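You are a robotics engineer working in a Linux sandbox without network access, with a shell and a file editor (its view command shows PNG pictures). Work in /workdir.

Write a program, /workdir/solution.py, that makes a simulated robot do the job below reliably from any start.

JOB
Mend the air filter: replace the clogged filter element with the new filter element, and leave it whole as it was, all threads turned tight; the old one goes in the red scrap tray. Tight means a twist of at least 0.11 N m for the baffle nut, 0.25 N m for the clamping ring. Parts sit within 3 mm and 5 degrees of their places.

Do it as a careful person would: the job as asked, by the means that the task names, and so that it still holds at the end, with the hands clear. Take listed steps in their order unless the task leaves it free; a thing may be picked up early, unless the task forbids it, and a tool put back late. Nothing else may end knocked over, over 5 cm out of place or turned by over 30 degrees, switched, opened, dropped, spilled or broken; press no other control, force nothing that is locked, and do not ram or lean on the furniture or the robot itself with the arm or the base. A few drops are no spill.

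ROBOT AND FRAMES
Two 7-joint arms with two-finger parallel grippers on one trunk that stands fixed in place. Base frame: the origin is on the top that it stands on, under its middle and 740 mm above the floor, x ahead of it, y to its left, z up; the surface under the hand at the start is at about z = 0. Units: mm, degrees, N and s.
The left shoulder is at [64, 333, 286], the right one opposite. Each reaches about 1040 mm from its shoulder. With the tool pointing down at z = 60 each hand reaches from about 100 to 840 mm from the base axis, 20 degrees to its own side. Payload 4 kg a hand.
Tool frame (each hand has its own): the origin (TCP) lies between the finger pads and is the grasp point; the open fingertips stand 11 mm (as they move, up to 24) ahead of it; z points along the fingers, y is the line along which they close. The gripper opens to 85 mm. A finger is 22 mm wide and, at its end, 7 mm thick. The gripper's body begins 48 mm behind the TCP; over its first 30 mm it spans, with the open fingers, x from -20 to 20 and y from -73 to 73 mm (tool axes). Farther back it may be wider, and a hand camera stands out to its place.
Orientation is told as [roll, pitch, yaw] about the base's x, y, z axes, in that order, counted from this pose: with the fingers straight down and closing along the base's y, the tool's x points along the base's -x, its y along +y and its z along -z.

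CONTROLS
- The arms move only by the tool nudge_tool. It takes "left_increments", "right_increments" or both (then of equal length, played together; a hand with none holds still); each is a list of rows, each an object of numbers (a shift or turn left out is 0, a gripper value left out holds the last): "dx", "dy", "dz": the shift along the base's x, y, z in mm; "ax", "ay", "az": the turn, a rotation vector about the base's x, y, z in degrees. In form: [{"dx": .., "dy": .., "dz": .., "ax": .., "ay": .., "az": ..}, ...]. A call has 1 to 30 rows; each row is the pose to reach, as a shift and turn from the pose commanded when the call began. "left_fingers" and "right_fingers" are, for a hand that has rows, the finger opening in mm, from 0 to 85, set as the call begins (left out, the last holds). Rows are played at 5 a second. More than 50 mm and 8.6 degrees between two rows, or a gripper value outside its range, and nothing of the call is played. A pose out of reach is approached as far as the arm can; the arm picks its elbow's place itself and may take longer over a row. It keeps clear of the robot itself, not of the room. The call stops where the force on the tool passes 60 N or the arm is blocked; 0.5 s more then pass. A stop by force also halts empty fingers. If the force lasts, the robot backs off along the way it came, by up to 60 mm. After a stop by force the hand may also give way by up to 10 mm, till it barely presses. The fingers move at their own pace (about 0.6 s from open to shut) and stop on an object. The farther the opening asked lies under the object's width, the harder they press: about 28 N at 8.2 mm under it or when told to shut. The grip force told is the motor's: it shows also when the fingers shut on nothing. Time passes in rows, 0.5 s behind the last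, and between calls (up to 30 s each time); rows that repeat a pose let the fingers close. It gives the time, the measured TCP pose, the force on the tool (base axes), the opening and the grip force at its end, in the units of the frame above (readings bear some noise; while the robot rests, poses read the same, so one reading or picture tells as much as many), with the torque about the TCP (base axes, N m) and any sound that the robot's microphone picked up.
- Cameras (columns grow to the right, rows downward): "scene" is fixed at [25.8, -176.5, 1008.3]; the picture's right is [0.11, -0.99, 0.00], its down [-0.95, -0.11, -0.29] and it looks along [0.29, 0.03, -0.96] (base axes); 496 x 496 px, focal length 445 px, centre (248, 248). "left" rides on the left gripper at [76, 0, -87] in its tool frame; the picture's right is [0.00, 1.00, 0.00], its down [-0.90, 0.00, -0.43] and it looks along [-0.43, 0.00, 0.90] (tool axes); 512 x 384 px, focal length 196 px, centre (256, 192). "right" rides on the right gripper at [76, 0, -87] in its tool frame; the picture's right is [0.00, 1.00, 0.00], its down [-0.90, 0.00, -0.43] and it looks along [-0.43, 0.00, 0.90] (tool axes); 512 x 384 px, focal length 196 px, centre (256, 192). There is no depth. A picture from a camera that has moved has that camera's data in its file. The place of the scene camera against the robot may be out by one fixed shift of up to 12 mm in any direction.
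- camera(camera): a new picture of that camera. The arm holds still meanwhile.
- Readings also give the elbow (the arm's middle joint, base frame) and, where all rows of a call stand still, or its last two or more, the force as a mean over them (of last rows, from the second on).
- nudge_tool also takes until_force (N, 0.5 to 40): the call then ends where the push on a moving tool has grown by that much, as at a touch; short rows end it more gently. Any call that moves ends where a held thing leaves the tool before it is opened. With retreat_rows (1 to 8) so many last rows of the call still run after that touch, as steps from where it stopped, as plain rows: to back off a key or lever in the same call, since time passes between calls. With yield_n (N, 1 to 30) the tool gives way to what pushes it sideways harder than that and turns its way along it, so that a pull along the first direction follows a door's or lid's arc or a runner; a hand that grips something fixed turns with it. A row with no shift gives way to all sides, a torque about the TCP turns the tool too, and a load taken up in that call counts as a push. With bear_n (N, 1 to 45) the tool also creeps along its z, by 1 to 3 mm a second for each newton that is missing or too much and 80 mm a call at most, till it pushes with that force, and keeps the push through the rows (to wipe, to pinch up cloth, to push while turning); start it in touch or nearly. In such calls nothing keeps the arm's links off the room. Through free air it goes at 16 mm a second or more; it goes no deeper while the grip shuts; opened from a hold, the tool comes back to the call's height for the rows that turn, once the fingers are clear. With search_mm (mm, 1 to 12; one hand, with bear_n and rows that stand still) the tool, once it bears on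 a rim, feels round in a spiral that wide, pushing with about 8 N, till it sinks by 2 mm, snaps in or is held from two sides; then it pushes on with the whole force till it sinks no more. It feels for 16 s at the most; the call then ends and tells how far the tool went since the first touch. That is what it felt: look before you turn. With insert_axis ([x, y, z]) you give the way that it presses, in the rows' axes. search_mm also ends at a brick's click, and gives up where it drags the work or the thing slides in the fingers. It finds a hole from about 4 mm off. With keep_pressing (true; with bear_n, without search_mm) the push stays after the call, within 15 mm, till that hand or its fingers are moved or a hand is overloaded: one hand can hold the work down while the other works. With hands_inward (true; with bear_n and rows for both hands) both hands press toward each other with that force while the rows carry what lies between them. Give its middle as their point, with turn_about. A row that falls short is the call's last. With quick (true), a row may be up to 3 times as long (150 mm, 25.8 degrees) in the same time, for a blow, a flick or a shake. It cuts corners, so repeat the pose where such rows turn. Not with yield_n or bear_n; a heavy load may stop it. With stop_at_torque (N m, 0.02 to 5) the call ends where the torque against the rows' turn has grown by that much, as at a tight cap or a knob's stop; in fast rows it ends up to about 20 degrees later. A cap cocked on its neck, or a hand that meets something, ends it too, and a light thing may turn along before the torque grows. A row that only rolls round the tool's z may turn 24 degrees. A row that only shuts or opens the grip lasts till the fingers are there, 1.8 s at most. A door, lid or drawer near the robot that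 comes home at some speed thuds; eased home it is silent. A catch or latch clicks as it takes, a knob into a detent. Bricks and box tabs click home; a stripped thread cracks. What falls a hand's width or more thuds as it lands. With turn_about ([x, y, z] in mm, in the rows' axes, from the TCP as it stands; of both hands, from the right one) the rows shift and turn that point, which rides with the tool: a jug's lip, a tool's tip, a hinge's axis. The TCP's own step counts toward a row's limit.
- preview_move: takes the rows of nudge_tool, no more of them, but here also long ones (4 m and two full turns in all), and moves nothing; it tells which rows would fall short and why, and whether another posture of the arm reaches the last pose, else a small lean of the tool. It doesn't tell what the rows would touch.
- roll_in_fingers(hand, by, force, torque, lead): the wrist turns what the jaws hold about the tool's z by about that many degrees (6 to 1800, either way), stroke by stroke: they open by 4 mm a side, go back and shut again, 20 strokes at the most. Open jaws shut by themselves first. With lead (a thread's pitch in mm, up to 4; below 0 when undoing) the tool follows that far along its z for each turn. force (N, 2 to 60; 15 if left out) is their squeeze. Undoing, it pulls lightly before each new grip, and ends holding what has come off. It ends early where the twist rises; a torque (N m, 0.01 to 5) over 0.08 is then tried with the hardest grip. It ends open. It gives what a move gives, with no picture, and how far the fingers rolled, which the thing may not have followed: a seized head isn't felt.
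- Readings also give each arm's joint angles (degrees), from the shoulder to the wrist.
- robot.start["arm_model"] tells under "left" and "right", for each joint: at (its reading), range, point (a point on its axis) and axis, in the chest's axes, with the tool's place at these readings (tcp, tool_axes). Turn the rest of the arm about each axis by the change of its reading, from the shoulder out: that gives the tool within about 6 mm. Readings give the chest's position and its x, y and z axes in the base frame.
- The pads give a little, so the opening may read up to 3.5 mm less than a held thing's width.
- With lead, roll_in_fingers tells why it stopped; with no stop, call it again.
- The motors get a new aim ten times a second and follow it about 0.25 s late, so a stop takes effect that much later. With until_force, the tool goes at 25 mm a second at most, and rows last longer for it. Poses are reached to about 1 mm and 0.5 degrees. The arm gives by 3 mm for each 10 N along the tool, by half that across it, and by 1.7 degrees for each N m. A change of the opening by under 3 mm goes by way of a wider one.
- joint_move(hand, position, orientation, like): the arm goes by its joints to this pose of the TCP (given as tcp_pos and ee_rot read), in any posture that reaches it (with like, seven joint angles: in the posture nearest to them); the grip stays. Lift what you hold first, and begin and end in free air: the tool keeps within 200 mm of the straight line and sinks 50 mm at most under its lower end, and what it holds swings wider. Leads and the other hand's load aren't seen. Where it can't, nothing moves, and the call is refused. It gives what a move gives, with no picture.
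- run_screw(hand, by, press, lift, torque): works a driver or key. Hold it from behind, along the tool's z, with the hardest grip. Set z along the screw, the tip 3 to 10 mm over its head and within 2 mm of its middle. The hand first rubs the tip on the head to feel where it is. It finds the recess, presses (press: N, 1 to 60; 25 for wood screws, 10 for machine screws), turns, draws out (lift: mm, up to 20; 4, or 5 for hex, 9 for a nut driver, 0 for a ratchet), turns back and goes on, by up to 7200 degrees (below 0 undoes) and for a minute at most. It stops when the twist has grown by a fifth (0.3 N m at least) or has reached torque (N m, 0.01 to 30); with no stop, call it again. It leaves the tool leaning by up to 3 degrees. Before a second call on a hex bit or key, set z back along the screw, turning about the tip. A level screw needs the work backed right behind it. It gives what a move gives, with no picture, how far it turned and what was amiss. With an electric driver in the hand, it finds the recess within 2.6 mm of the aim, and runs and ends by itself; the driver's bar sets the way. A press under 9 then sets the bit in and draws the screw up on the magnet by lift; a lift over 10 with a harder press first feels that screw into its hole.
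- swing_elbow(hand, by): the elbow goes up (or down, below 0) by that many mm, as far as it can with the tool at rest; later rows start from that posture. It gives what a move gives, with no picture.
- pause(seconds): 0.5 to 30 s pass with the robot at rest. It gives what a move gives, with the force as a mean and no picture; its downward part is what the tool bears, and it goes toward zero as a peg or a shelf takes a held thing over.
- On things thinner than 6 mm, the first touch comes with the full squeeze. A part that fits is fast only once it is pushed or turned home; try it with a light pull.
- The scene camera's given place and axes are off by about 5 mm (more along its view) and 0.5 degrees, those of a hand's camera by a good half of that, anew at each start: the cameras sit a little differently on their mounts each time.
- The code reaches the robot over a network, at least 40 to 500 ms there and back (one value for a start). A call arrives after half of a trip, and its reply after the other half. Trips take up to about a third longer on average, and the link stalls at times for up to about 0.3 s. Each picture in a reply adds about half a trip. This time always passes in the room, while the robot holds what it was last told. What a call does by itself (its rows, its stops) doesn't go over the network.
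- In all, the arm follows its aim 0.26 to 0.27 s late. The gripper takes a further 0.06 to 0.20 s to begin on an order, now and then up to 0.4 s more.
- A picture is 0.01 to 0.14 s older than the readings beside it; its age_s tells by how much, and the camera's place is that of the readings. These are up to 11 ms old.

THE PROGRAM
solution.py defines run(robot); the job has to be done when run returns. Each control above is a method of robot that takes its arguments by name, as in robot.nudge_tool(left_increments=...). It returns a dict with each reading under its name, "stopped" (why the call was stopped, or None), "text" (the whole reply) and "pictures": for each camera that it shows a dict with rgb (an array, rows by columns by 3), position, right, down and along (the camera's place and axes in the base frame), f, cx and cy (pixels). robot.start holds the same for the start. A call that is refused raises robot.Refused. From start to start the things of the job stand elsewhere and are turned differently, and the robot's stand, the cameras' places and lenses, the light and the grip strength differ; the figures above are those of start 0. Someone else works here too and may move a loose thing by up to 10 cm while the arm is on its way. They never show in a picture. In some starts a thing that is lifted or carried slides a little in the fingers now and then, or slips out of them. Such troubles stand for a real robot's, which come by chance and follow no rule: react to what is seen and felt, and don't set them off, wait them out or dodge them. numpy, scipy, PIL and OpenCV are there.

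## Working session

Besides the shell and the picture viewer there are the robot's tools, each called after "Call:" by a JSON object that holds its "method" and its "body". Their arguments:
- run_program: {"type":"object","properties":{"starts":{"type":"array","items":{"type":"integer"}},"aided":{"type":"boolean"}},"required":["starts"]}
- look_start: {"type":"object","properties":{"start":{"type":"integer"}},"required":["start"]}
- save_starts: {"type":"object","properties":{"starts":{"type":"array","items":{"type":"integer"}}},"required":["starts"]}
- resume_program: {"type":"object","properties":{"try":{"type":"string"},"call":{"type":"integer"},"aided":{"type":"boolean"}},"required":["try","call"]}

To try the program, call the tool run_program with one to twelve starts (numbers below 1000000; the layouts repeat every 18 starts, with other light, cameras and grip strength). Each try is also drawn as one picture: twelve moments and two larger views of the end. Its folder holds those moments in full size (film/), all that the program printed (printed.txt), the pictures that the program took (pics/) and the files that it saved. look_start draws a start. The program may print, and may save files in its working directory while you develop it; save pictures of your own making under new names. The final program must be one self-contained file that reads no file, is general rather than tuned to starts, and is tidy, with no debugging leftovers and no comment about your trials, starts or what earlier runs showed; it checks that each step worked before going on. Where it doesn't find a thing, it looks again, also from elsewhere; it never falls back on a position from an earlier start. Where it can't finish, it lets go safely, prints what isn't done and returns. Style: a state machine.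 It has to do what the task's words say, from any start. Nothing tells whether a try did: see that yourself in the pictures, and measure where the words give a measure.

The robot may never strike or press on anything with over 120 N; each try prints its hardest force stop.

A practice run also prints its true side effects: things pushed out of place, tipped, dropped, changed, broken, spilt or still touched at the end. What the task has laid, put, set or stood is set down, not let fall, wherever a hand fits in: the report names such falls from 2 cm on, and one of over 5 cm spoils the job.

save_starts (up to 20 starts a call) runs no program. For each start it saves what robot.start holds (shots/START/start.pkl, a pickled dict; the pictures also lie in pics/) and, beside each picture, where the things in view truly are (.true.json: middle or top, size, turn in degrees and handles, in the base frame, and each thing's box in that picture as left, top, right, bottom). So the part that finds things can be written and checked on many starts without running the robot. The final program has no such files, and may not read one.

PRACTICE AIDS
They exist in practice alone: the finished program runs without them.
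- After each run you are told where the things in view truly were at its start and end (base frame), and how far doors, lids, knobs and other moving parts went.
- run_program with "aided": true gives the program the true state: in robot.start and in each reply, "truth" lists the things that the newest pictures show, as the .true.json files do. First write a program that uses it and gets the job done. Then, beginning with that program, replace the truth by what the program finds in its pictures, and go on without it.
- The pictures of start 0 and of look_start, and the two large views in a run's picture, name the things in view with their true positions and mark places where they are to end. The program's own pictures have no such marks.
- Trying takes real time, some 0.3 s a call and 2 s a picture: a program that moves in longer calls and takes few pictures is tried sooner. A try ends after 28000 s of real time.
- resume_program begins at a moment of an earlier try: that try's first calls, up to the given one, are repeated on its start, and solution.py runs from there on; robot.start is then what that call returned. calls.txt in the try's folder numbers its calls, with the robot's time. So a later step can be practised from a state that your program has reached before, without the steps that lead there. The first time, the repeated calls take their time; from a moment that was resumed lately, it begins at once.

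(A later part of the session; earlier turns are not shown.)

```bash
cd /workdir; cat src/c_view.py src/d_find.py src/f_bench.py
```

```text
# ---------------------------------------------------------------- pictures

def ramp(values, low, high):
    return np.clip((values - low) / (high - low), 0.0, 1.0).astype(np.float32)


class View:
    """A picture, its camera's place, and how much each pixel looks like each material."""

    def __init__(self, picture, opening=None, mount=np.zeros(6)):
        self.rgb = picture["rgb"].astype(np.float32)
        self.focal = picture["f"]
        self.centre = np.array([picture["cx"], picture["cy"]]) - 0.5
        self.told = (np.array(picture["position"], float),
                     np.array([picture["right"], picture["down"], picture["along"]], float).T)
        self.remount(mount)
        self.clear = self._unhidden(opening)
        self._tell_materials()

    def remount(self, mount):
        """Corrects the camera's place by a shift and a turn in its own axes."""
        origin, axes = self.told
        self.origin = origin + axes @ mount[:3]
        self.axes = axes @ turned(mount[3:])

    def _unhidden(self, opening):
        rows, columns = np.indices(self.rgb.shape[:2])
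        if opening is None:
            return np.ones(rows.shape, np.float32)
        aside = np.abs(columns - self.centre[0]) / self.focal
        below = (rows - self.centre[1]) / self.focal
        over_fingers = below < 0.07 + 0.6 * np.maximum(0.0, aside - 0.46)
        between_fingers = (aside < opening / 272.0 - 0.03) & (below < 0.55)
        return (over_fingers | between_fingers).astype(np.float32)

    def _tell_materials(self):
        """Colours are judged against the bench's wood, which takes out the camera's cast."""
        logs = np.log(cv2.GaussianBlur(self.rgb, (0, 0), 0.7) + 6.0)
        warm, yellow, light = logs[..., 0] - logs[..., 1], logs[..., 1] - logs[..., 2], logs.mean(axis=2)
        woody = ((light > 4.0) & (warm + yellow > 0.39) & (np.abs(warm - 0.22) < 0.14)
                 & (np.abs(yellow - 0.34) < 0.14))
        if woody.sum() < 200:
            warm, yellow, light = warm - 0.2, yellow - 0.32, light - 4.9
        else:
            counts, warms, yellows = np.histogram2d(warm[woody], yellow[woody], 28, ((0.08, 0.36), (0.2, 0.48)))
            i, j = np.unravel_index(cv2.GaussianBlur(counts, (0, 0), 2.0).argmax(), counts.shape)
            woody &= np.hypot(warm - warms[i], yellow - yellows[j]) < 0.08
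            warm, yellow, light = (channel - np.median(channel[woody]) for channel in (warm, yellow, light))
        pale = -0.55 * warm - 0.83 * yellow
        streak = cv2.morphologyEx(light, cv2.MORPH_BLACKHAT, np.ones((9, 9), np.uint8))
        self.shares = {"red": ramp(np.minimum(warm, warm - yellow + 0.1), 0.14, 0.34),
                       "bronze": ramp(np.minimum(yellow, yellow - warm + 0.14), 0.08, 0.2),
                       "grey": ramp(pale, 0.09, 0.21),
                       "dark": ramp(-light, 0.95, 1.35)}
        self.shares["foreign"] = np.max(list(self.shares.values()), axis=0)
        self.shares["bare"] = ((self.shares["foreign"] < 0.4) & (streak < 0.32)).astype(np.float32)
        self.shares["depth"] = -light / 0.8
        self.shares["brown"] = np.maximum(self.shares["bronze"], ramp(-light, 0.6, 1.0) * (1.0 - self.shares["red"]))
        self.shares["plain"] = self.shares["foreign"] * (1.0 - self.shares["red"])
        self.shares["blue"] = ramp(pale, 0.38, 0.52)
        self.shares["sooty"] = ramp(-light - np.maximum(warm, 0.0), 0.55, 0.95)

    def material(self, name):
        return self.shares[name] * self.clear

    def project(self, points):
        local = (np.asarray(points) - self.origin) @ self.axes
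        return self.centre + self.focal * local[..., :2] / np.maximum(local[..., 2:], 1.0)

    def at_height(self, pixel, height):
        ray = self.axes @ np.append((np.asarray(pixel) - self.centre) / self.focal, 1.0)
        return self.origin + ray * (height - self.origin[2]) / min(ray[2], -1e-3)

    @staticmethod
    def sample(image, pixels):
        """The image's values at these pixels, 0 outside it."""
        where = np.moveaxis(pixels[..., ::-1], -1, 0)
        return ndimage.map_coordinates(image, where, order=1, mode="constant")

    def mask(self, bodies, grow=0):
        image = np.zeros(self.rgb.shape[:2], np.uint8)
        for body in bodies:
            hull = cv2.convexHull(np.clip(self.project(body), -4000, 4000).astype(np.float32))
            cv2.fillConvexPoly(image, np.round(hull * 16).astype(np.int32), 1, shift=4)
        if grow:
            image = cv2.dilate(image, cv2.getStructuringElement(cv2.MORPH_ELLIPSE, (2 * grow + 1,) * 2))
        return image > 0

    def outline(self, bodies, hidden_by=()):
        """Points on the visible outline of these bodies, with its outward normals in the picture."""
        shapes = [self.project(body).astype(np.float32) for body in list(bodies) + list(hidden_by)]
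        hulls = [cv2.convexHull(shape, returnPoints=False).ravel() for shape in shapes]
        points, normals = [], []
        for index, body in enumerate(bodies):
            shape, hull = shapes[index], hulls[index]
            others = [(shapes[k][hulls[k]], 0.0 if k < len(bodies) else -3.0)
                      for k in range(len(shapes)) if k != index]
            for start, end in zip(hull, np.roll(hull, -1)):
                side = shape[end] - shape[start]
                length = float(np.hypot(*side))
                if not 1e-3 < length < 2000.0:
                    continue
                count = max(1, round(length / 2.0))
                for share in (np.arange(count) + 0.5) / count:
                    pixel = tuple(float(v) for v in shape[start] + share * side)
                    if all(cv2.pointPolygonTest(other, pixel, True) < margin for other, margin in others):
                        points.append(body[start] + share * (body[end] - body[start]))
                        normals.append([side[1] / length, -side[0] / length])
        return np.reshape(points, (-1, 3)), np.reshape(normals, (-1, 2))

    def edges(self, points, normals, material, reach):
        """Where the material ends along each normal: pixels, and which of them were found."""
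        pixels = self.project(points)
        steps = np.arange(-reach - 2.5, reach + 2.6, 0.5)
        lines = pixels[:, None] + steps[:, None] * normals[:, None]
        drop = ndimage.correlate1d(self.sample(material, lines), [0.2] * 5 + [0.0] + [-0.2] * 5, mode="nearest")
        best = (drop - 0.02 * np.abs(steps))[:, 5:-5].argmax(axis=1) + 5
        found = drop[np.arange(len(best)), best] > 0.4
        across = np.linspace(-2.5, 2.5, 11)
        lines = pixels[:, None] + (steps[best][:, None] + across)[..., None] * normals[:, None]
        colours = np.stack([self.sample(self.rgb[..., k], lines) for k in range(3)], axis=-1)
        inner, outer = colours[:, :2].mean(axis=1), colours[:, -2:].mean(axis=1)
        contrast = inner - outer
        share = np.einsum("nkc,nc->nk", colours - outer[:, None], contrast)
        share /= np.maximum((contrast ** 2).sum(axis=1), 1.0)[:, None]
        offsets = steps[best] + np.clip(5.5 * (np.clip(share, -0.2, 1.2).mean(axis=1) - 0.5), -1.5, 1.5)
        found &= self.sample(self.clear, lines).min(axis=1) > 0.99
        return pixels + offsets[:, None] * normals, found


# ---------------------------------------------------------------- finding things

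def likely_places(view, shape, patch, material, centre, span, hidden_by, count):
    """Places and turns at which a patch of the shape stands out from its surroundings."""
    size = float(np.linalg.norm(patch[:, :2], axis=1).max())
    cell = 3.0 if size > 40.0 else 1.5
    ticks = np.arange(-span - size, span + size + cell, cell)
    grid = np.stack(np.broadcast_arrays(ticks[:, None], ticks, patch[0, 2]), axis=-1) + centre
    seen = view.sample(view.material(material) * ~view.mask(hidden_by), view.project(grid))
    half = int((size + 10.0) / cell) + 1
    scores = []
    for yaw in shape.yaws():
        corners = (patch @ turned(UP * yaw).T)[:, 1::-1] / cell + half
        inside = np.zeros((2 * half + 1,) * 2, np.uint8)
        cv2.fillConvexPoly(inside, cv2.convexHull(np.round(corners).astype(np.int32)), 1)
        gap = ndimage.distance_transform_edt(1 - inside) * cell
        around = (gap > 2.0) & (gap < 10.0)
        kernel = inside / inside.sum() - around / around.sum()
        scores.append(cv2.filter2D(seen, -1, kernel.astype(np.float32), borderType=cv2.BORDER_CONSTANT))
    best = np.max(scores, axis=0)
    peaks = np.argwhere((best == ndimage.maximum_filter(best, half)) & (best > 0.25))
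    peaks = sorted(peaks.tolist(), key=lambda peak: -best[tuple(peak)])[:count]
    turns = np.argmax(scores, axis=0)
    return [Sighting(shape, flat(grid[i, j]) + UP * centre[2], shape.yaws()[turns[i, j]]) for i, j in peaks]


def trace(view, thing, covers, reach):
    """The thing's visible outline and hole: model points, normals, pixels of the edges, and which were found."""
    parts = []
    for bodies, material in ((thing.shape.bodies, thing.shape.material), (thing.shape.holes, "depth")):
        points, normals = view.outline(placed(bodies, thing.at, thing.yaw), covers)
        visible = view.sample(view.clear, view.project(points) + 3.0 * normals) > 0.99
        points, normals = points[visible], normals[visible]
        parts.append((points, normals, *view.edges(points, normals, view.material(material), reach)))
    return [np.concatenate(arrays) for arrays in zip(*parts)]


def fit(view, guess, hidden_by=(), reaches=(7, 4, 2, 2)):
    """Moves a guess on its level until its outline lies on the picture's edges, and scores it."""
    thing, shape = replace(guess, score=0.0), guess.shape
    for reach in reaches:
        covers = hidden_by(thing.at, thing.yaw) if callable(hidden_by) else hidden_by
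        points, normals, pixels, found = trace(view, thing, covers, reach)
        if found.sum() < 10 or np.linalg.eigvalsh(normals[found].T @ normals[found])[0] < 2.5:
            return thing
        offsets = points[found] - thing.at

        def misses(change):
            moved = offsets @ turned(UP * change[2]).T + thing.at + flat(change)
            gaps = ((view.project(moved) - pixels[found]) * normals[found]).sum(axis=1)
            return np.r_[gaps, change[2] * (0.01 if shape.period else 10.0)]

        solved = least_squares(misses, np.zeros(3), loss="cauchy" if reach < 3 else "soft_l1", f_scale=0.7)
        thing = Sighting(shape, thing.at + flat(solved.x), thing.yaw + (solved.x[2] if shape.period else 0.0))
    whole = view.mask(thing.bodies())
    inside = whole & ~view.mask(covers) & (view.clear > 0)
    if inside.sum() > 0.25 * whole.sum():
        on_edge = np.exp(-0.5 * (solved.fun[:-1] / 1.3) ** 2).sum() / len(found)
        thing.score = float(on_edge * min(1.0, view.material(shape.material)[inside].mean() / shape.fill))
    if shape.badge:
        thing.score *= float(view.material(shape.badge)[view.mask(thing.bodies()[-1:], grow=1)].max(initial=0.0))
    return thing


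def search(view, shapes, centre, span, hidden_by=(), count=5):
    """Sightings of any of these shapes within span of centre, on its level, the best first."""
    plain = () if callable(hidden_by) else hidden_by
    fits = [fit(view, replace(guess, yaw=guess.yaw + extra), hidden_by)
            for shape in shapes for patch in shape.patches
            for guess in likely_places(view, shape, *patch, centre, span, plain, count)
            for extra in np.arange(0.0, shape.period or 1.0, 90.0)]
    return sorted((found for found in fits if apart(found.at, centre) <= 1.42 * span), key=lambda found: -found.score)


def tower(at, yaw):
    """What stands on the filter's plate when the filter is whole."""
    return placed(HEAD_BODIES[1:], at, yaw) + placed(STACK_BODIES, at + UP * STACK_SEAT)


def find_filter(views, centre, span):
    """The plate that bears the filter's blue head, or None. One with a brass nipple over it goes first."""
    found = []
    for view in views:
        for plate in search(view, [PLATE], centre, span, tower, count=8):
            head = view.mask(placed(HEAD_BODIES[1:2], plate.at, plate.yaw))
            nipple = view.mask(placed(NIPPLE.bodies, plate.at + UP * STACK_SEAT), grow=3)
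            if plate.score > 0.7 and view.material("blue")[head].mean() > 0.13:
                found.append((plate.score + 0.2 * view.material("bronze")[nipple].max(initial=0.0), plate))
    return max(found, key=lambda entry: entry[0])[1] if found else None


def calibrate(views, plate):
    """Fits the filter's place and the error of the hand camera's mount to views from several sides."""
    state = np.r_[plate.at[:2], plate.yaw, np.zeros(9)]
    for reach in (8, 5, 3, 2, 2):
        at, traces = flat(state), []
        for view in views:
            view.remount(state[3:9])
            for kind, bodies, covers, material in (
                    (0, placed(PLATE.bodies, at, state[2]), tower(at, state[2]), "grey"),
                    (1, placed(NIPPLE.bodies, at + UP * STACK_SEAT), (), "bronze")):
                points, normals = view.outline(bodies, covers)
                pixels, found = view.edges(points, normals, view.material(material), reach)
                own = (points[found] - at) @ turned(UP * state[2])
                traces.append((view, kind, own, normals[found], pixels[found]))

        def misses(values):
            gaps = []
            for view, kind, own, normals, pixels in traces:
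                view.remount(values[3:9])
                moved = own @ turned(UP * values[2]).T + flat(values) + UP * kind * values[11]
                gaps.append(((view.project(moved) - pixels) * normals).sum(axis=1) + values[9 + kind])
            return np.concatenate(gaps + [values[3:] * [0.4, 0.4, 0.4, 4.0, 4.0, 4.0, 1.0, 1.0, 0.5]])

        state = least_squares(misses, state, loss="soft_l1", f_scale=0.3).x
    nipples = sum(len(pixels) >= 4 for _, kind, _, _, pixels in traces if kind == 1)
    if nipples < 3 or (np.abs(misses(state)) < 1.0).sum() < 60 * len(views):
        raise Trouble("the views of the filter do not agree")
    return Sighting(PLATE, flat(state), state[2]), state[3:9]


# ---------------------------------------------------------------- room to move

CELL = 5.0
GRID = (120, 130, 52)
PAD_AHEAD, PAD_HALF = 12.0, 11.0


class Bench:
    """How high the strange things on the bench may be: what was never seen as bare wood counts as solid."""

    def __init__(self, plate, views, known):
        self.corner = plate.at - [280.0, 280.0, 0.0]
        cells = np.moveaxis(np.indices(GRID, np.float32), 0, -1) * CELL + self.corner.astype(np.float32)
        votes = np.zeros(GRID, np.uint8)
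        for view in views:
            bare = (view.material("bare") > 0.5) | view.mask(known + plate.bodies(), grow=3)
            bare &= ~view.mask(tower(plate.at, plate.yaw), grow=3) & (view.clear > 0)
            votes += view.sample(bare.astype(np.float32), view.project(cells)) > 0.9
        free = votes >= 2
        self.clutter = np.where(free.any(axis=2), free.argmax(axis=2), GRID[2]) * CELL
        self.clutter[self._footprint(placed([block(55.0, 75.0, 0.0, 0.0)], plate.at, plate.yaw)[0])] = 0.0

    def _footprint(self, body):
        image = np.zeros(GRID[:2], np.uint8)
        corners = ((body - self.corner)[:, 1::-1] / CELL * 16).astype(np.int32)
        cv2.fillConvexPoly(image, cv2.convexHull(corners), 1, shift=4)
        return image > 0

    def heights(self, bodies):
        heights = self.clutter.copy()
        for body in bodies:
            under = self._footprint(body)
            heights[under] = np.maximum(heights[under], body[:, 2].max())
        return heights

    def cluttered(self, thing):
        return (self.clutter[self._footprint(np.vstack(thing.bodies()))] > 0.0).mean() > 0.5


class Space:
    """The distance from any point to the nearest obstacle."""

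    def __init__(self, bench, bodies):
        self.corner = bench.corner
        self.heights = bench.heights(bodies)
        self.distance = ndimage.distance_transform_edt(np.arange(GRID[2]) * CELL >= self.heights[..., None]) * CELL

    def gaps(self, balls):
        """The free room round each ball, given as rows of x, y, z and radius."""
        where = (balls[:, :3] - self.corner).T / CELL
        return ndimage.map_coordinates(self.distance, where, order=1, mode="nearest") - CELL / 2.0 - balls[:, 3]

    def crowding(self, balls):
        """A cost that grows as the balls come near things or down to the bench's top."""
        gaps = np.minimum(self.gaps(balls), 8.0 * (balls[:, 2] - balls[:, 3]))
        return float((np.maximum(0.0, 16.0 - gaps) ** 2).sum() / 16.0)


def hand_balls(pose, opening):
    """Fingers, knuckles, wrist and camera as balls."""
    half = opening / 2.0
    balls = [[80.0, 0.0, -97.0, 30.0], [0.0, 0.0, -105.0, 42.0], [0.0, 0.0, -150.0, 44.0],
             [0.0, 0.0, -210.0, 48.0], [0.0, 0.0, -270.0, 48.0]]
    for side in (-1.0, 1.0):
        balls += [[0.0, side * (half + 15.0), -26.0, 14.0], [0.0, side * (half / 2.0 + 32.0), -56.0, 22.0]]
        balls += [[x, side * (half + 3.5), z, 5.0] for x in (-6.0, 6.0) for z in (18.0, 0.0)]
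    balls = np.array(balls)
    return np.c_[balls[:, :3] @ pose.axes().T + pose.at, balls[:, 3]]


def overhang(lean):
    """How far a pad's corner stands out from its middle when the pad leans."""
    return PAD_HALF * (abs(math.cos(math.radians(lean))) + abs(math.sin(math.radians(lean))))


def gripping(seen, yaw, tilt=0.0):
    """The pose in which the pads take a part that rests as seen."""
    along = Pose(seen.at, yaw, tilt).axes()[:, 2]
    across = math.degrees(math.acos(np.clip(-along @ seen.axis(), -1.0, 1.0)))
    pads = seen.foot() + seen.axis() * (seen.shape.pad - PAD_HALF + overhang(across))
    pads[2] = max(pads[2], seen.at[2] + overhang(tilt) + 2.0)
    return Pose(pads - PAD_AHEAD * along, yaw, tilt)


class Hold:
    """A part as it lies in the fingers, in the tool's frame."""

    def __init__(self, part, pose, width):
        self.part, self.tilt, self.width = part, pose.tilt, width
        ends = [part.seen.foot() + share * part.height() * part.seen.axis() for share in (0.5, 0.0, 1.0)]
        points = (np.vstack([ends] + [body[::6] for body in part.seen.bodies()]) - pose.at) @ pose.axes()
        self.points = points - [0.0, points[0, 1], 0.0]

    def over(self, spot, yaw, tilt):
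        """The pose in which the part, or else the fingertips, just come down on a spot."""
        axes = Pose(spot, yaw, tilt).axes()
        points = self.points @ axes.T
        lowest = min(points[:, 2].min(), PAD_AHEAD * axes[2, 2] - overhang(tilt))
        return Pose(spot - flat(points[0]) - UP * lowest, yaw, tilt)

    def balls(self, pose):
        """The hand and the part, with room for the part to slide down."""
        points = self.points @ pose.axes().T + pose.at - 5.0 * UP
        return np.r_[hand_balls(pose, self.width), np.c_[points, np.zeros(len(points))]]
```

```bash
cd /workdir; cat src/e_hand.py; cat dev/x4.py; cat dev/foot.py; cat dev/lg
```

```text
# ---------------------------------------------------------------- moving a hand

@dataclass(frozen=True)
class Pose:
    """The TCP, the turn about the vertical, and the lean about the fingers' closing line."""
    at: np.ndarray
    yaw: float
    tilt: float = 0.0

    def axes(self):
        return turned(UP * self.yaw) @ turned([0.0, self.tilt, 0.0]) @ np.diag([-1.0, 1.0, -1.0])

    def raised(self, by):
        return replace(self, at=self.at + UP * by)

    def level(self, height):
        return replace(self, at=flat(self.at) + UP * height)

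    def numbers(self):
        return np.r_[self.at, self.yaw, self.tilt]


def between(start, end, step=45.0, turn=8.0):
    """Evenly spaced poses after start, up to end."""
    change = end.numbers() - start.numbers()
    count = max(1, math.ceil(max(np.linalg.norm(change[:3]) / step, math.hypot(*change[3:]) / turn) - 1e-6))
    rows = start.numbers() + np.outer(np.arange(1, count + 1) / count, change)
    return [Pose(row[:3], row[3], row[4]) for row in rows]


class Hand:
    def __init__(self, robot, side):
        self.robot, self.side = robot, side
        self.reply = robot.start
        self.aim = Pose(self.read("tcp_pos"), self.read("ee_rot")[2], self.read("ee_rot")[1])
        self.opening = float(self.read("width"))
        joints = np.array(robot.start["arm_model"][side]["point"]) + robot.start["chest position"]
        self.shoulder = np.r_[joints[0, :2], joints[1, 2]]

    def read(self, name):
        return np.array(self.reply[f"{self.side}_{name}"], float)

    def measured(self):
        _, tilt, yaw = self.read("ee_rot")
        return Pose(self.read("tcp_pos"), self.aim.yaw + wrap(yaw - self.aim.yaw), tilt)

    def twist(self, axis):
        """How hard the hand turns what it holds clockwise, about the upright through this point."""
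        lever = (self.read("tcp_pos") - axis) / 1000.0
        return float((self.read("ft_torque") + np.cross(lever, self.read("force")))[2])

    def _rows(self, poses):
        rows, turn = [], np.zeros(3)
        for pose in poses:
            short = Rotation.from_matrix(pose.axes() @ self.aim.axes().T).as_rotvec(degrees=True)
            long = short - 360.0 * short / max(np.linalg.norm(short), 1.0)
            turn = long if np.linalg.norm(long - turn) < np.linalg.norm(short - turn) else short
            rows.append(self._row(pose.at - self.aim.at, turn))
        return rows

    @staticmethod
    def _row(shift, turn):
        return dict(zip(("dx", "dy", "dz", "ax", "ay", "az"), map(float, np.r_[shift, turn])))

    def _nudge(self, rows, **options):
        self.reply = self.robot.nudge_tool(**{f"{self.side}_increments": rows}, **options)

    def play(self, poses, fingers=None, **options):
        """Runs through the poses. True if a touch or twist that was asked for ended it."""
        if fingers is not None:
            self.opening = options[f"{self.side}_fingers"] = float(fingers)
        poses = list(poses)
        while poses:
            count = 1
            while count < min(30, len(poses)) and abs(poses[count].yaw - self.aim.yaw) < 165.0:
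                count += 1
            batch, poses = poses[:count], poses[count:]
            self._nudge(self._rows(batch), **options)
            stop = self.reply["stopped"]
            if stop or "out of reach" in self.reply["text"]:
                self.aim = self._got_to(batch) if stop and "asked" in stop else self.measured()
                if stop and "asked" in stop:
                    return True
                raise Trouble(stop or "a pose was out of the arm's reach")
            self.aim = batch[-1]
        return False

    def _got_to(self, poses):
        line = [pose for start, end in zip([self.aim] + poses, poses) for pose in between(start, end, 0.2, 0.2)]
        yaw = self.read("ee_rot")[2]
        return min(line, key=lambda pose: math.hypot(np.linalg.norm(pose.at - self.read("tcp_pos")),
                                                     wrap(pose.yaw - yaw)))

    def go(self, pose, step=45.0, turn=8.0, rest=0, **options):
        return self.play(between(self.aim, pose, step, turn) + [pose] * rest, **options)

    def can_follow(self, poses):
        """Whether the arm gets through these poses without meeting a limit or the robot itself."""
        for scale in (1.0, 1.5, 2.2, 3.3, 5.0):
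            line = [pose for pair in zip([self.aim] + poses, poses) for pose in between(*pair, 60 * scale, 15 * scale)]
            if len(line) <= 30:
                break
        try:
            reply = self.robot.preview_move(**{f"{self.side}_increments": self._rows(line)})
        except self.robot.Refused:
            return False
        return "fall short" not in reply["text"]

    def jump(self, pose, like):
        """Goes by the joints, for a change of the wrist's posture."""
        try:
            self.reply = self.robot.joint_move(hand=self.side, position=[float(v) for v in pose.at],
                                               orientation=[0.0, float(pose.tilt), float(wrap(pose.yaw))],
                                               like=[float(v) for v in like])
        except self.robot.Refused as refusal:
            raise Trouble(str(refusal)) from None
        self.aim = pose
        if self.reply["stopped"]:
            self.aim = self.measured()
            raise Trouble(self.reply["stopped"])

    def settle(self, within=0.8, tries=4):
        """Trims the commanded pose until the measured one is where it was meant to be."""
        for _ in range(tries):
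            shift = self.aim.at - self.read("tcp_pos")
            axes = Rotation.from_euler("xyz", self.read("ee_rot"), degrees=True).as_matrix() @ np.diag([-1, 1, -1])
            turn = Rotation.from_matrix(self.aim.axes() @ axes.T).as_rotvec(degrees=True)
            if math.hypot(*shift[:2]) < within and abs(shift[2]) < 1.2 and np.linalg.norm(turn) < 0.7:
                return
            self._nudge([self._row(0.7 * np.clip(shift, -5, 5), 0.7 * np.clip(turn, -3, 3))] * 2)
            if self.reply["stopped"]:
                self.aim = self.measured()
                raise Trouble(self.reply["stopped"])

    def fingers(self, opening, rest=3):
        """Sets the fingers and gives the width that they come to."""
        self.play([self.aim] * rest, fingers=opening)
        return float(self.read("width"))

    def feel(self, width, force):
        """Presses down and feels round in a spiral for the hole or the seat."""
        self._nudge(self._rows([self.aim] * 3), bear_n=force, search_mm=width, insert_axis=[0.0, 0.0, -1.0])
        self.aim = replace(self.aim, at=self.read("tcp_pos"))




import random
_follow = Worker.follow
PLAN = {}
def follow(self, way):
    if 'rnd' not in PLAN:
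        PLAN['rnd'] = rnd = random.Random(float(self.robot.start['left_tcp_pos'][0]) + SEED)
        PLAN['drops'] = rnd.sample(CHOICES, NDROPS)
    if self.held and not self.held.part.seen.shape.lean:
        part = self.held.part
        key = part.name[:3] + str(int(self.old.place in ('tray', 'gone')))
        if key in PLAN['drops']:
            PLAN['drops'].remove(key)
            grip = self.hand.opening
            if key[:3] != 'baf' and PLAN['rnd'].random() < 0.7:
                spots = self.free_spots(part); PLAN['rnd'].shuffle(spots)
                pose, spot = self.bring_over(spots, tilts=[self.hand.aim.tilt + 58.0, 58.0])
                self.hand.go(pose.raised(12.0)); note('FORCED TIP', key, self.hand.aim.at.round())
                self.hand.fingers(self.held.width + 30, rest=6); self.hand.go(pose.raised(70.0))
            else:
                corners = [self.hand.aim] + way
                line = [pose for pair in zip(corners, corners[1:]) for pose in between(*pair, 30.0)]
                k = PLAN['rnd'].randrange(1, max(2, len(line) - 2))
                self.hand.play(line[:k]); note('FORCED DROP', key, self.hand.aim.at.round())
                self.hand.play(line[k:k + 4] + [line[k:k + 4][-1]] * 4, fingers=self.held.width + 14)
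            self.hand.fingers(grip)
            self.check_held()
    _follow(self, way)
Worker.follow = follow
SEED, NDROPS, CHOICES = 2, 1, ['bow0', 'baf0', 'clo0', 'new1', 'baf1', 'bow1']


# ---- dev logging
_run = run
RESUME = globals().get('RESUME')
def run(robot):
    import sys, traceback, time, builtins, pickle, io, base64, zlib
    log = open('log.txt', 'w')
    last = {}
    SKIP = ('run', '_nudge', 'play', 'go', '<module>', 'call', '<lambda>', '_run_module_as_main', '_run_code', 'main', 'wrapped', '<genexpr>')
    def f1(v): return str([round(float(a), 1) for a in v]).replace(' ', '')
    class Proxy:
        start = robot.start; Refused = robot.Refused; n = RESUME[2] if RESUME else 0
        def __getattr__(self, name):
            def call(**kw):
                who = [f.name for f in traceback.extract_stack()[:-1] if f.name not in SKIP]
                who = '>'.join(who[-3:]); Proxy.n += 1
                try: r = getattr(robot, name)(**kw)
                except Exception as e:
                    print(Proxy.n, who, name, 'REFUSED', e, file=log, flush=True); raise
                if name == 'preview_move':
                    if 'short' in r['text']: print(Proxy.n, who, 'preview', r['text'][:150], file=log, flush=True)
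                    return r
                ch = []
                for x in r.get('truth', []):
                    if 'centre' in x and any(k in x['name'] for k in ('filter', 'nut', 'ring', 'guard', 'scrap')):
                        v = [int(a) for a in (*x['centre'], x['yaw'], x['tilt'])]
                        if last.get(x['name']) != v: ch.append(x['name'].split()[0][:3] + x['name'].split()[-1][:3] + str(v).replace(' ', '')); last[x['name']] = v
                if name == 'camera':
                    print(Proxy.n, who, 'PIC', *ch, file=log, flush=True); return r
                ex = [l[:90] for l in r['text'].split('\n') if not l.startswith(('left_', 'right', 'chest', 'time_s', 'left joints', ' '))]
                print(Proxy.n, int(r['time_s']), who, f1(r['left_tcp_pos']), f1(r['left_ee_rot']), 'w', r['left_width'], 'F', f1(r['left_force']), 'Tz', r['left_ft_torque'][2], *ch, *ex, file=log, flush=True)
                return r
            return call
    globals()['print'] = lambda *a, **k: (builtins.print(*a, **k), None if 'file' in k else builtins.print('##', *a, file=log, flush=True))
    globals()['note'] = lambda *a: builtins.print('##', *a, file=log, flush=True)
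    proxy = Proxy()
    names = {id(v): k for k, v in globals().items() if isinstance(v, (Shape, type)) and getattr(v, '__module__', Shape.__module__) == Shape.__module__}
    class P(pickle.Pickler):
        def persistent_id(self, o): return 'robot' if o is proxy else names.get(id(o))
    class U(pickle.Unpickler):
        def persistent_load(self, k): return proxy if k == 'robot' else globals()[k]
    def checkpoint(name):
        plain = getattr(Job, name)
        def wrapped(self):
            note('STATE', name, 'after call', Proxy.n)
            keep = self.hand.reply, self.other.reply
            self.hand.reply, self.other.reply = ({k: v for k, v in r.items() if k not in ('pictures', 'truth', 'arm_model')} for r in keep)
            try:
                b = io.BytesIO(); P(b).dump(self); open(f'state_{Proxy.n}_{name}.pkl', 'wb').write(zlib.compress(b.getvalue()))
            except Exception as e: note('no checkpoint', e)
            self.hand.reply, self.other.reply = keep
            return plain(self)
        wrapped.__name__ = name
        setattr(Job, name, wrapped)
    for name in ('survey', 'undo_ring', 'remove_stack', 'remove_nut', 'retrieve', 'stand_up', 'untwist', 'move_awkward', 'scrap_old', 'fit_new', 'start_nut', 'tighten_nut', 'fit_stack', 'tighten_ring', 'finish', 'recover', 'give_up'):
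        if hasattr(Job, name): checkpoint(name)
    for name in ('go_over',):
        def costed(self, part, poses, plain=Worker.go_over):
            pose = plain(self, part, poses); sp = self.space(without=(part,))
            note('take', part.name[:5], 'lean', part.seen.shape.lean, f1(part.seen.at), round(part.seen.yaw), 'score', round(part.seen.score, 2), 'cost', round(sp.crowding(hand_balls(pose, part.opening))), 'of', len(poses)); return pose
        Worker.go_over = costed
    def sighted(self, part, near, looks, plain=Worker.sight):
        ok = plain(self, part, near, looks)
        if part.place == 'astray' or not ok: note('sight', part.name[:5], ok, 'lean', part.seen.shape.lean, f1(part.seen.at), round(part.seen.yaw), round(part.seen.score, 2))
        return ok
    Worker.sight = sighted
    try:
        if RESUME:
            job = U(io.BytesIO(zlib.decompress(base64.b64decode(RESUME[0])))).load()
            if 'patch_job' in globals(): patch_job(job)
            first = [getattr(job, RESUME[1])]; plain_next = job.next_state
            def once():
                del job.next_state
                return first[0]
            job.next_state = once
            job.run()
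        else:
            _run(proxy)
    except Exception:
        note(traceback.format_exc()); raise
#!/bin/bash
# lg RUN [from] [to] : compact log
f=$(ls -d /workdir/runs/$1*/ | head -1)log.txt
awk -v a=${2:-0} -v b=${3:-99999} '{ if ($1+0>0) n=$1+0; if (n>=a && n<=b) print }' $f | cut -c1-${W:-190}
```

```bash
cd /workdir; grep -n "redtra\|scrtra" runs/030_start37/log.txt | cut -c1-200 | head; echo; for d in runs/02[5-9]_* runs/030_*; do [ -f $d/log.txt ] || continue; echo "$d $(awk '/STATE/{s=$3} /(redtra|scrtra)\[/{match($0,/(redtra|scrtra)\[[^]]*\]/); printf "%s:%s ", s, substr($0,RSTART,RLENGTH)}' $d/log.txt)"; done | cut -c1-220
```

```text
5:5 6 survey>views_round [238.2,-107.9,329.5] [0.0,-0.2,20.5] w 85.4 F [-0.3,-0.5,-0.4] Tz 0.01 scrtra[260,-385,13,-90,0]
191:199 389 bring_over_tray>bring_over>follow [245.1,-348.4,158.1] [-0.1,-8.2,-142.8] w 40.1 F [0.3,0.6,-0.1] Tz 0.0 cloele[213,-350,13,-163,90] scrtra[264,-418,13,-79,0]

runs/025_start108 
runs/025_start109 
runs/025_start111 
runs/025_start112 
runs/025_start114 
runs/025_start115 
runs/025_start116 
runs/025_start118 
runs/025_start119 
runs/025_start122 
runs/025_start123 
runs/025_start124 
runs/026_start12 survey:scrtra[260,-385,13,-90,0] 
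runs/026_start13 survey:scrtra[260,-385,13,-90,0] 
runs/026_start17 survey:scrtra[260,-385,13,-90,0] 
runs/026_start2 survey:scrtra[260,-385,13,-90,0] 
runs/026_start5 survey:scrtra[260,-385,13,-90,0] 
runs/026_start9 survey:scrtra[260,-385,13,-90,0] 
runs/027_start2 survey:scrtra[260,-385,13,-90,0] 
runs/027_start20 survey:scrtra[260,-385,13,-90,0] 
runs/027_start23 survey:scrtra[260,-385,13,-90,0] 
runs/027_start27 survey:scrtra[260,-385,13,-90,0] 
runs/027_start32 survey:scrtra[314,-280,13,0,0] scrap_old:scrtra[314,-280,13,-1,0] 
runs/027_start34 survey:scrtra[260,-485,13,-90,0] 
runs/027_start35 survey:scrtra[260,-385,13,-90,0] 
runs/027_start44 survey:scrtra[309,-193,13,-27,0] 
runs/027_start5 survey:scrtra[260,-385,13,-90,0] 
runs/027_start9 survey:scrtra[260,-385,13,-90,0] 
runs/029_start124 :scrtra[260,-485,13,-90,0] 
runs/029_start232 :scrtra[260,-485,13,-90,0] 
runs/029_start34 :scrtra[260,-485,13,-90,0] 
runs/029_start358 :scrtra[260,-485,13,-90,0] 
runs/030_start34 survey:scrtra[260,-485,13,-90,0] 
runs/030_start358 survey:scrtra[260,-485,13,-90,0] 
runs/030_start37 survey:scrtra[260,-385,13,-90,0] scrap_old:scrtra[264,-418,13,-79,0] 
runs/030_start39 survey:scrtra[260,-385,13,-90,0] 
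runs/030_start40 survey:scrtra[260,-385,13,-90,0] 
runs/030_start42 survey:scrtra[260,-385,13,-90,0] 
runs/030_start43 survey:scrtra[260,-435,13,-90,0] 
runs/030_start46 survey:scrtra[260,-335,13,-90,0] 
runs/030_start47 survey:scrtra[260,-435,13,-90,0] 
runs/030_start48 survey:scrtra[260,-385,13,-90,0] 
runs/030_start49 survey:scrtra[260,-385,13,-90,0] 
runs/030_start51 survey:scrtra[260,-385,13,-90,0] 
```

```bash
cd /workdir; for s in 40 51; do echo == $s; grep -n "STATE\|##" runs/030_start$s/log.txt | head -14 | cut -c1-150; done
```

```text
== 40
1:## STATE survey after call 0
19:## STATE undo_ring after call 24
87:## STATE remove_stack after call 92
90:## take bowl  lean 0.0 [200.1,-249.5,60.0] 0 score 0.0 cost 0 of 36
97:## remove_stack: the ring still holds the bowl
98:## STATE recover after call 101
101:## STATE undo_ring after call 103
119:## STATE remove_stack after call 121
122:## take bowl  lean 0.0 [200.1,-249.5,60.0] 0 score 0.0 cost 0 of 36
136:## STATE remove_nut after call 138
206:## STATE scrap_old after call 210
211:## take clogg lean 0.0 [200.1,-249.5,64.0] 0 score 0.0 cost 9 of 32
224:## STATE fit_new after call 229
229:## take new e lean 0.0 [266.9,-162.6,0.0] 0 score 0.86 cost 0 of 36
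== 51
1:## STATE survey after call 0
19:## STATE undo_ring after call 24
91:## STATE remove_stack after call 96
94:## take bowl  lean 0.0 [199.7,-250.7,60.0] 0 score 0.0 cost 0 of 36
101:## remove_stack: the ring still holds the bowl
102:## STATE recover after call 105
105:## STATE undo_ring after call 107
128:## STATE remove_stack after call 130
131:## take bowl  lean 0.0 [199.7,-250.7,60.0] 0 score 0.0 cost 0 of 36
147:## STATE remove_nut after call 149
214:## STATE scrap_old after call 218
219:## take clogg lean 0.0 [199.7,-250.7,64.0] 0 score 0.0 cost 9 of 32
233:## STATE fit_new after call 238
239:## take new e lean 0.0 [39.1,-232.4,0.0] 0 score 0.83 cost 21 of 16
```

```bash
cd /workdir; W=210 dev/lg 030_start40 72 125; ls runs/030_start37; cat runs/030_start37/printed.txt
```

```text
72 153 undo_ring>unscrew_ring>swing_round_ring [198.6,-244.3,83.6] [0.3,62.1,106.0] w 58.9 F [-0.9,-2.1,0.3] Tz 0.01 clarin[200,-250,73,99,0]
73 156 unscrew_ring>grip_ring>swing_round_ring [203.8,-246.4,83.9] [-0.3,61.8,40.2] w 75.0 F [0.2,-1.1,0.9] Tz -0.07
74 157 unscrew_ring>grip_ring>fingers [204.0,-246.5,83.9] [-0.3,61.8,40.2] w 58.3 F [0.1,-0.7,-0.1] Tz 0.01 clarin[200,-250,73,98,0]
75 160 undo_ring>unscrew_ring>swing_round_ring [198.9,-244.9,84.1] [0.0,62.0,105.5] w 58.3 F [-1.8,-3.1,0.8] Tz -0.01 clarin[200,-250,74,163,0]
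76 162 undo_ring>unscrew_ring>is_fast [198.9,-244.9,84.1] [-0.1,62.0,105.4] w 58.3 F [-0.9,-0.1,-1.0] Tz 0.02 stopped in row 5 (left hand): the force on the tool changed by as much as was asked; the c
77 163 undo_ring>unscrew_ring>is_fast [198.9,-244.9,84.1] [-0.1,62.0,105.4] w 58.3 F [-0.6,0.1,2.0] Tz 0.07
78 166 unscrew_ring>grip_ring>swing_round_ring [204.1,-246.5,84.5] [-0.1,62.0,40.6] w 74.7 F [0.1,-0.3,-0.2] Tz 0.01
79 168 unscrew_ring>grip_ring>fingers [204.3,-246.4,84.3] [0.0,62.0,40.6] w 58.1 F [1.1,-1.1,-0.1] Tz 0.01
80 170 undo_ring>unscrew_ring>swing_round_ring [198.6,-244.5,84.6] [-0.1,62.1,105.6] w 58.1 F [-1.7,0.0,-0.2] Tz 0.0 clarin[200,-250,74,-132,0]
81 172 undo_ring>unscrew_ring>is_fast [198.6,-244.5,84.6] [-0.1,62.1,105.6] w 58.1 F [-1.7,0.4,0.3] Tz -0.03 stopped in row 5 (left hand): the force on the tool changed by as much as was asked; the c
82 173 undo_ring>unscrew_ring>is_fast [198.6,-244.5,84.6] [-0.1,62.1,105.6] w 58.1 F [-0.7,0.9,-1.3] Tz -0.01
83 176 unscrew_ring>grip_ring>swing_round_ring [204.6,-245.9,85.1] [-0.1,61.8,40.3] w 75.2 F [0.1,-0.8,0.5] Tz 0.0
84 178 unscrew_ring>grip_ring>fingers [204.5,-246.1,84.6] [-0.3,61.9,40.2] w 58.9 F [1.0,-1.1,0.0] Tz 0.04
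85 180 undo_ring>unscrew_ring>swing_round_ring [198.4,-244.4,84.8] [-0.3,61.9,105.4] w 58.9 F [0.0,-0.1,1.6] Tz 0.0 clarin[200,-250,74,-67,0]
86 183 undo_ring>unscrew_ring>is_fast [198.8,-244.6,90.2] [-0.1,61.9,105.5] w 58.9 F [0.3,-0.1,0.3] Tz -0.01 clarin[200,-250,80,-67,0]
87 184 undo_ring>unscrew_ring>is_fast [198.5,-244.3,86.0] [-0.1,61.9,105.5] w 58.9 F [0.6,0.0,-0.1] Tz 0.0 clarin[200,-250,76,-67,0]
88 185 undo_ring>leave_ring>fingers [199.1,-245.1,86.1] [-0.1,61.9,105.5] w 79.8 F [0.2,0.1,0.3] Tz -0.02 clarin[200,-250,74,-67,0]
89 187 undo_ring>leave_ring>swing_round_ring [201.4,-244.8,84.9] [0.0,62.1,80.7] w 79.8 F [0.1,-0.6,-0.3] Tz 0.01
90 189 undo_ring>leave_ring [211.2,-179.4,118.7] [-0.1,62.2,80.7] w 85.3 F [-0.3,0.0,0.9] Tz 0.0
91 190 undo_ring>leave_ring [215.0,-160.3,236.4] [0.1,62.1,80.7] w 85.3 F [0.2,0.1,0.5] Tz 0.02
92 198 undo_ring>leave_ring>jump [191.0,-186.0,229.5] [0.1,-0.2,88.6] w 85.3 F [-0.6,0.7,0.4] Tz -0.03
## STATE remove_stack after call 92
93 200 costed>go_over>fingers [190.9,-185.8,229.4] [0.1,-0.2,88.6] w 62.1 F [-0.3,0.1,0.2] Tz 0.02
95 202 go_over>follow>follow [200.7,-250.8,191.8] [0.1,-0.2,88.6] w 62.1 F [0.4,0.4,-0.4] Tz 0.02
## take bowl  lean 0.0 [200.1,-249.5,60.0] 0 score 0.0 cost 0 of 36
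96 203 take_from_filter>close_on>settle [200.2,-249.8,193.0] [-0.2,0.2,88.6] w 62.1 F [0.0,-0.5,0.3] Tz 0.01
97 206 remove_stack>take_from_filter>close_on [199.9,-248.7,148.4] [-0.2,0.2,88.6] w 62.1 F [0.3,0.5,-0.2] Tz -0.03
98 207 take_from_filter>close_on>settle [200.1,-249.0,147.4] [0.1,-0.2,88.6] w 62.1 F [0.4,-0.2,-0.4] Tz -0.02
99 209 take_from_filter>close_on>fingers [200.1,-249.0,147.4] [0.0,-0.2,88.6] w 40.2 F [0.1,-0.2,0.6] Tz -0.02
100 211 remove_stack>take_from_filter>lift [199.3,-249.5,153.8] [0.1,-0.1,88.6] w 40.2 F [1.0,0.0,-1.2] Tz -0.04 filbow[199,-250,118,-90,0] bowgua[199,-251,104,-90,0] clarin[200,-250,75,-67,0] stopped in row 5 
101 213 remove_stack>take_from_filter>lift [199.4,-249.1,147.3] [0.0,-0.2,88.6] w 40.2 F [-0.5,0.0,-0.4] Tz -0.02 filbow[199,-250,111,-90,0] bowgua[199,-251,97,-90,0] clarin[200,-250,74,-67,0]
## remove_stack: the ring still holds the bowl
## STATE recover after call 101
102 214 recover>fingers [199.4,-249.1,147.3] [0.1,-0.2,88.6] w 59.9 F [-0.8,0.0,-0.5] Tz 0.02 bowgua[199,-250,97,-90,0]
103 215 recover [199.4,-249.3,167.4] [0.0,-0.2,88.6] w 59.9 F [-0.5,0.1,0.2] Tz 0.01
## STATE undo_ring after call 103
105 217 travel>follow>follow [191.0,-184.8,229.2] [0.0,0.0,88.6] w 59.9 F [-0.4,0.2,0.9] Tz 0.01
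106 219 undo_ring>reach_for_ring>fingers [191.3,-184.7,229.3] [0.0,0.0,88.6] w 84.7 F [-0.4,0.3,0.1] Tz 0.02
107 226 undo_ring>reach_for_ring>jump [214.9,-160.9,209.0] [-0.5,62.0,80.1] w 84.7 F [-0.4,-0.3,-0.3] Tz 0.02
108 227 undo_ring>reach_for_ring [211.3,-180.1,114.0] [-0.5,62.1,80.1] w 84.7 F [0.1,0.0,-0.3] Tz 0.01
109 228 undo_ring>reach_for_ring>settle [212.0,-181.1,116.5] [0.2,61.7,80.7] w 84.7 F [0.6,-0.2,-0.1] Tz 0.0
110 232 undo_ring>reach_for_ring [200.9,-244.8,85.6] [0.2,61.7,80.7] w 84.7 F [0.8,-0.1,-0.6] Tz -0.01
111 234 undo_ring>reach_for_ring>settle [201.2,-244.7,84.6] [0.3,62.4,80.8] w 84.7 F [-0.2,0.5,-0.7] Tz -0.02
112 237 unscrew_ring>grip_ring>swing_round_ring [204.7,-246.5,84.4] [0.8,62.0,41.2] w 75.0 F [0.1,0.3,0.2] Tz -0.01
113 238 unscrew_ring>grip_ring>fingers [204.5,-246.5,84.2] [0.8,62.1,41.2] w 58.8 F [0.5,0.0,-0.2] Tz 0.0
114 241 undo_ring>unscrew_ring>swing_round_ring [198.9,-245.1,85.1] [0.3,62.0,106.1] w 58.8 F [-1.1,1.5,-0.9] Tz 0.03 filbow[200,-250,111,-89,0] bowgua[200,-250,97,-89,0] clarin[200,-250,75,-1,0]
115 243 undo_ring>unscrew_ring>is_fast [199.2,-245.1,89.8] [0.4,62.1,106.1] w 58.8 F [-0.5,-0.7,0.5] Tz -0.03 filbow[201,-250,111,-90,0] bowgua[201,-250,97,-90,0] clarin[201,-250,80,-2,0]
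116 244 undo_ring>unscrew_ring>is_fast [199.3,-244.9,86.2] [0.4,62.1,106.1] w 58.8 F [0.3,0.4,-0.9] Tz 0.01 clarin[201,-250,76,-2,0]
117 246 undo_ring>leave_ring>fingers [199.3,-244.8,86.1] [0.4,62.0,106.1] w 80.5 F [0.7,0.0,-0.2] Tz 0.01 clarin[200,-250,74,1,0]
118 247 undo_ring>leave_ring>swing_round_ring [200.7,-245.1,84.8] [-0.5,62.0,80.3] w 80.5 F [0.5,0.5,1.3] Tz 0.0
119 249 undo_ring>leave_ring [211.6,-180.7,116.7] [0.1,62.3,80.7] w 85.4 F [0.5,0.1,-1.0] Tz 0.02
120 250 undo_ring>leave_ring [214.8,-160.2,234.8] [0.0,62.1,80.7] w 85.4 F [0.3,-0.2,0.3] Tz -0.03
121 257 undo_ring>leave_ring>jump [190.9,-186.1,229.7] [-0.1,0.0,88.8] w 85.4 F [0.0,-0.6,0.6] Tz 0.01
## STATE remove_stack after call 121
122 258 costed>go_over>fingers [191.1,-186.0,229.6] [-0.1,0.0,88.5] w 62.4 F [0.1,0.3,0.4] Tz -0.02
124 261 go_over>follow>follow [200.3,-248.3,192.7] [0.0,-0.2,103.7] w 62.4 F [0.4,1.1,0.1] Tz 0.0
## take bowl  lean 0.0 [200.1,-249.5,60.0] 0 score 0.0 cost 0 of 36
125 262 take_from_filter>close_on>settle [200.7,-249.1,192.7] [0.0,-0.2,103.6] w 62.4 F [-0.2,-0.2,0.4] Tz 0.01
calls.txt
film
film.png
log.txt
pics
printed.txt
solution.py
state_0_survey.pkl
state_113_remove_nut.pkl
state_184_scrap_old.pkl
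state_200_recover.pkl
state_203_retrieve.pkl
state_206_fit_new.pkl
state_229_start_nut.pkl
state_245_recover.pkl
state_248_retrieve.pkl
state_24_undo_ring.pkl
state_251_stand_up.pkl
state_271_retrieve.pkl
state_274_untwist.pkl
state_278_stand_up.pkl
state_301_retrieve.pkl
state_304_untwist.pkl
state_306_stand_up.pkl
state_327_retrieve.pkl
state_330_untwist.pkl
state_334_start_nut.pkl
state_356_tighten_nut.pkl
state_412_fit_stack.pkl
state_435_tighten_ring.pkl
state_505_finish.pkl
state_92_remove_stack.pkl
scrap_old: the clogged element slipped out of the fingers
start_nut: stopped in row 21 (left hand): the held thing left the tool; the commanded pose is now the measured one
Turned with 0.20 N m; 0.11 N m is tight.
Turned with 0.59 N m; 0.25 N m is tight.
The filter is mended.
```

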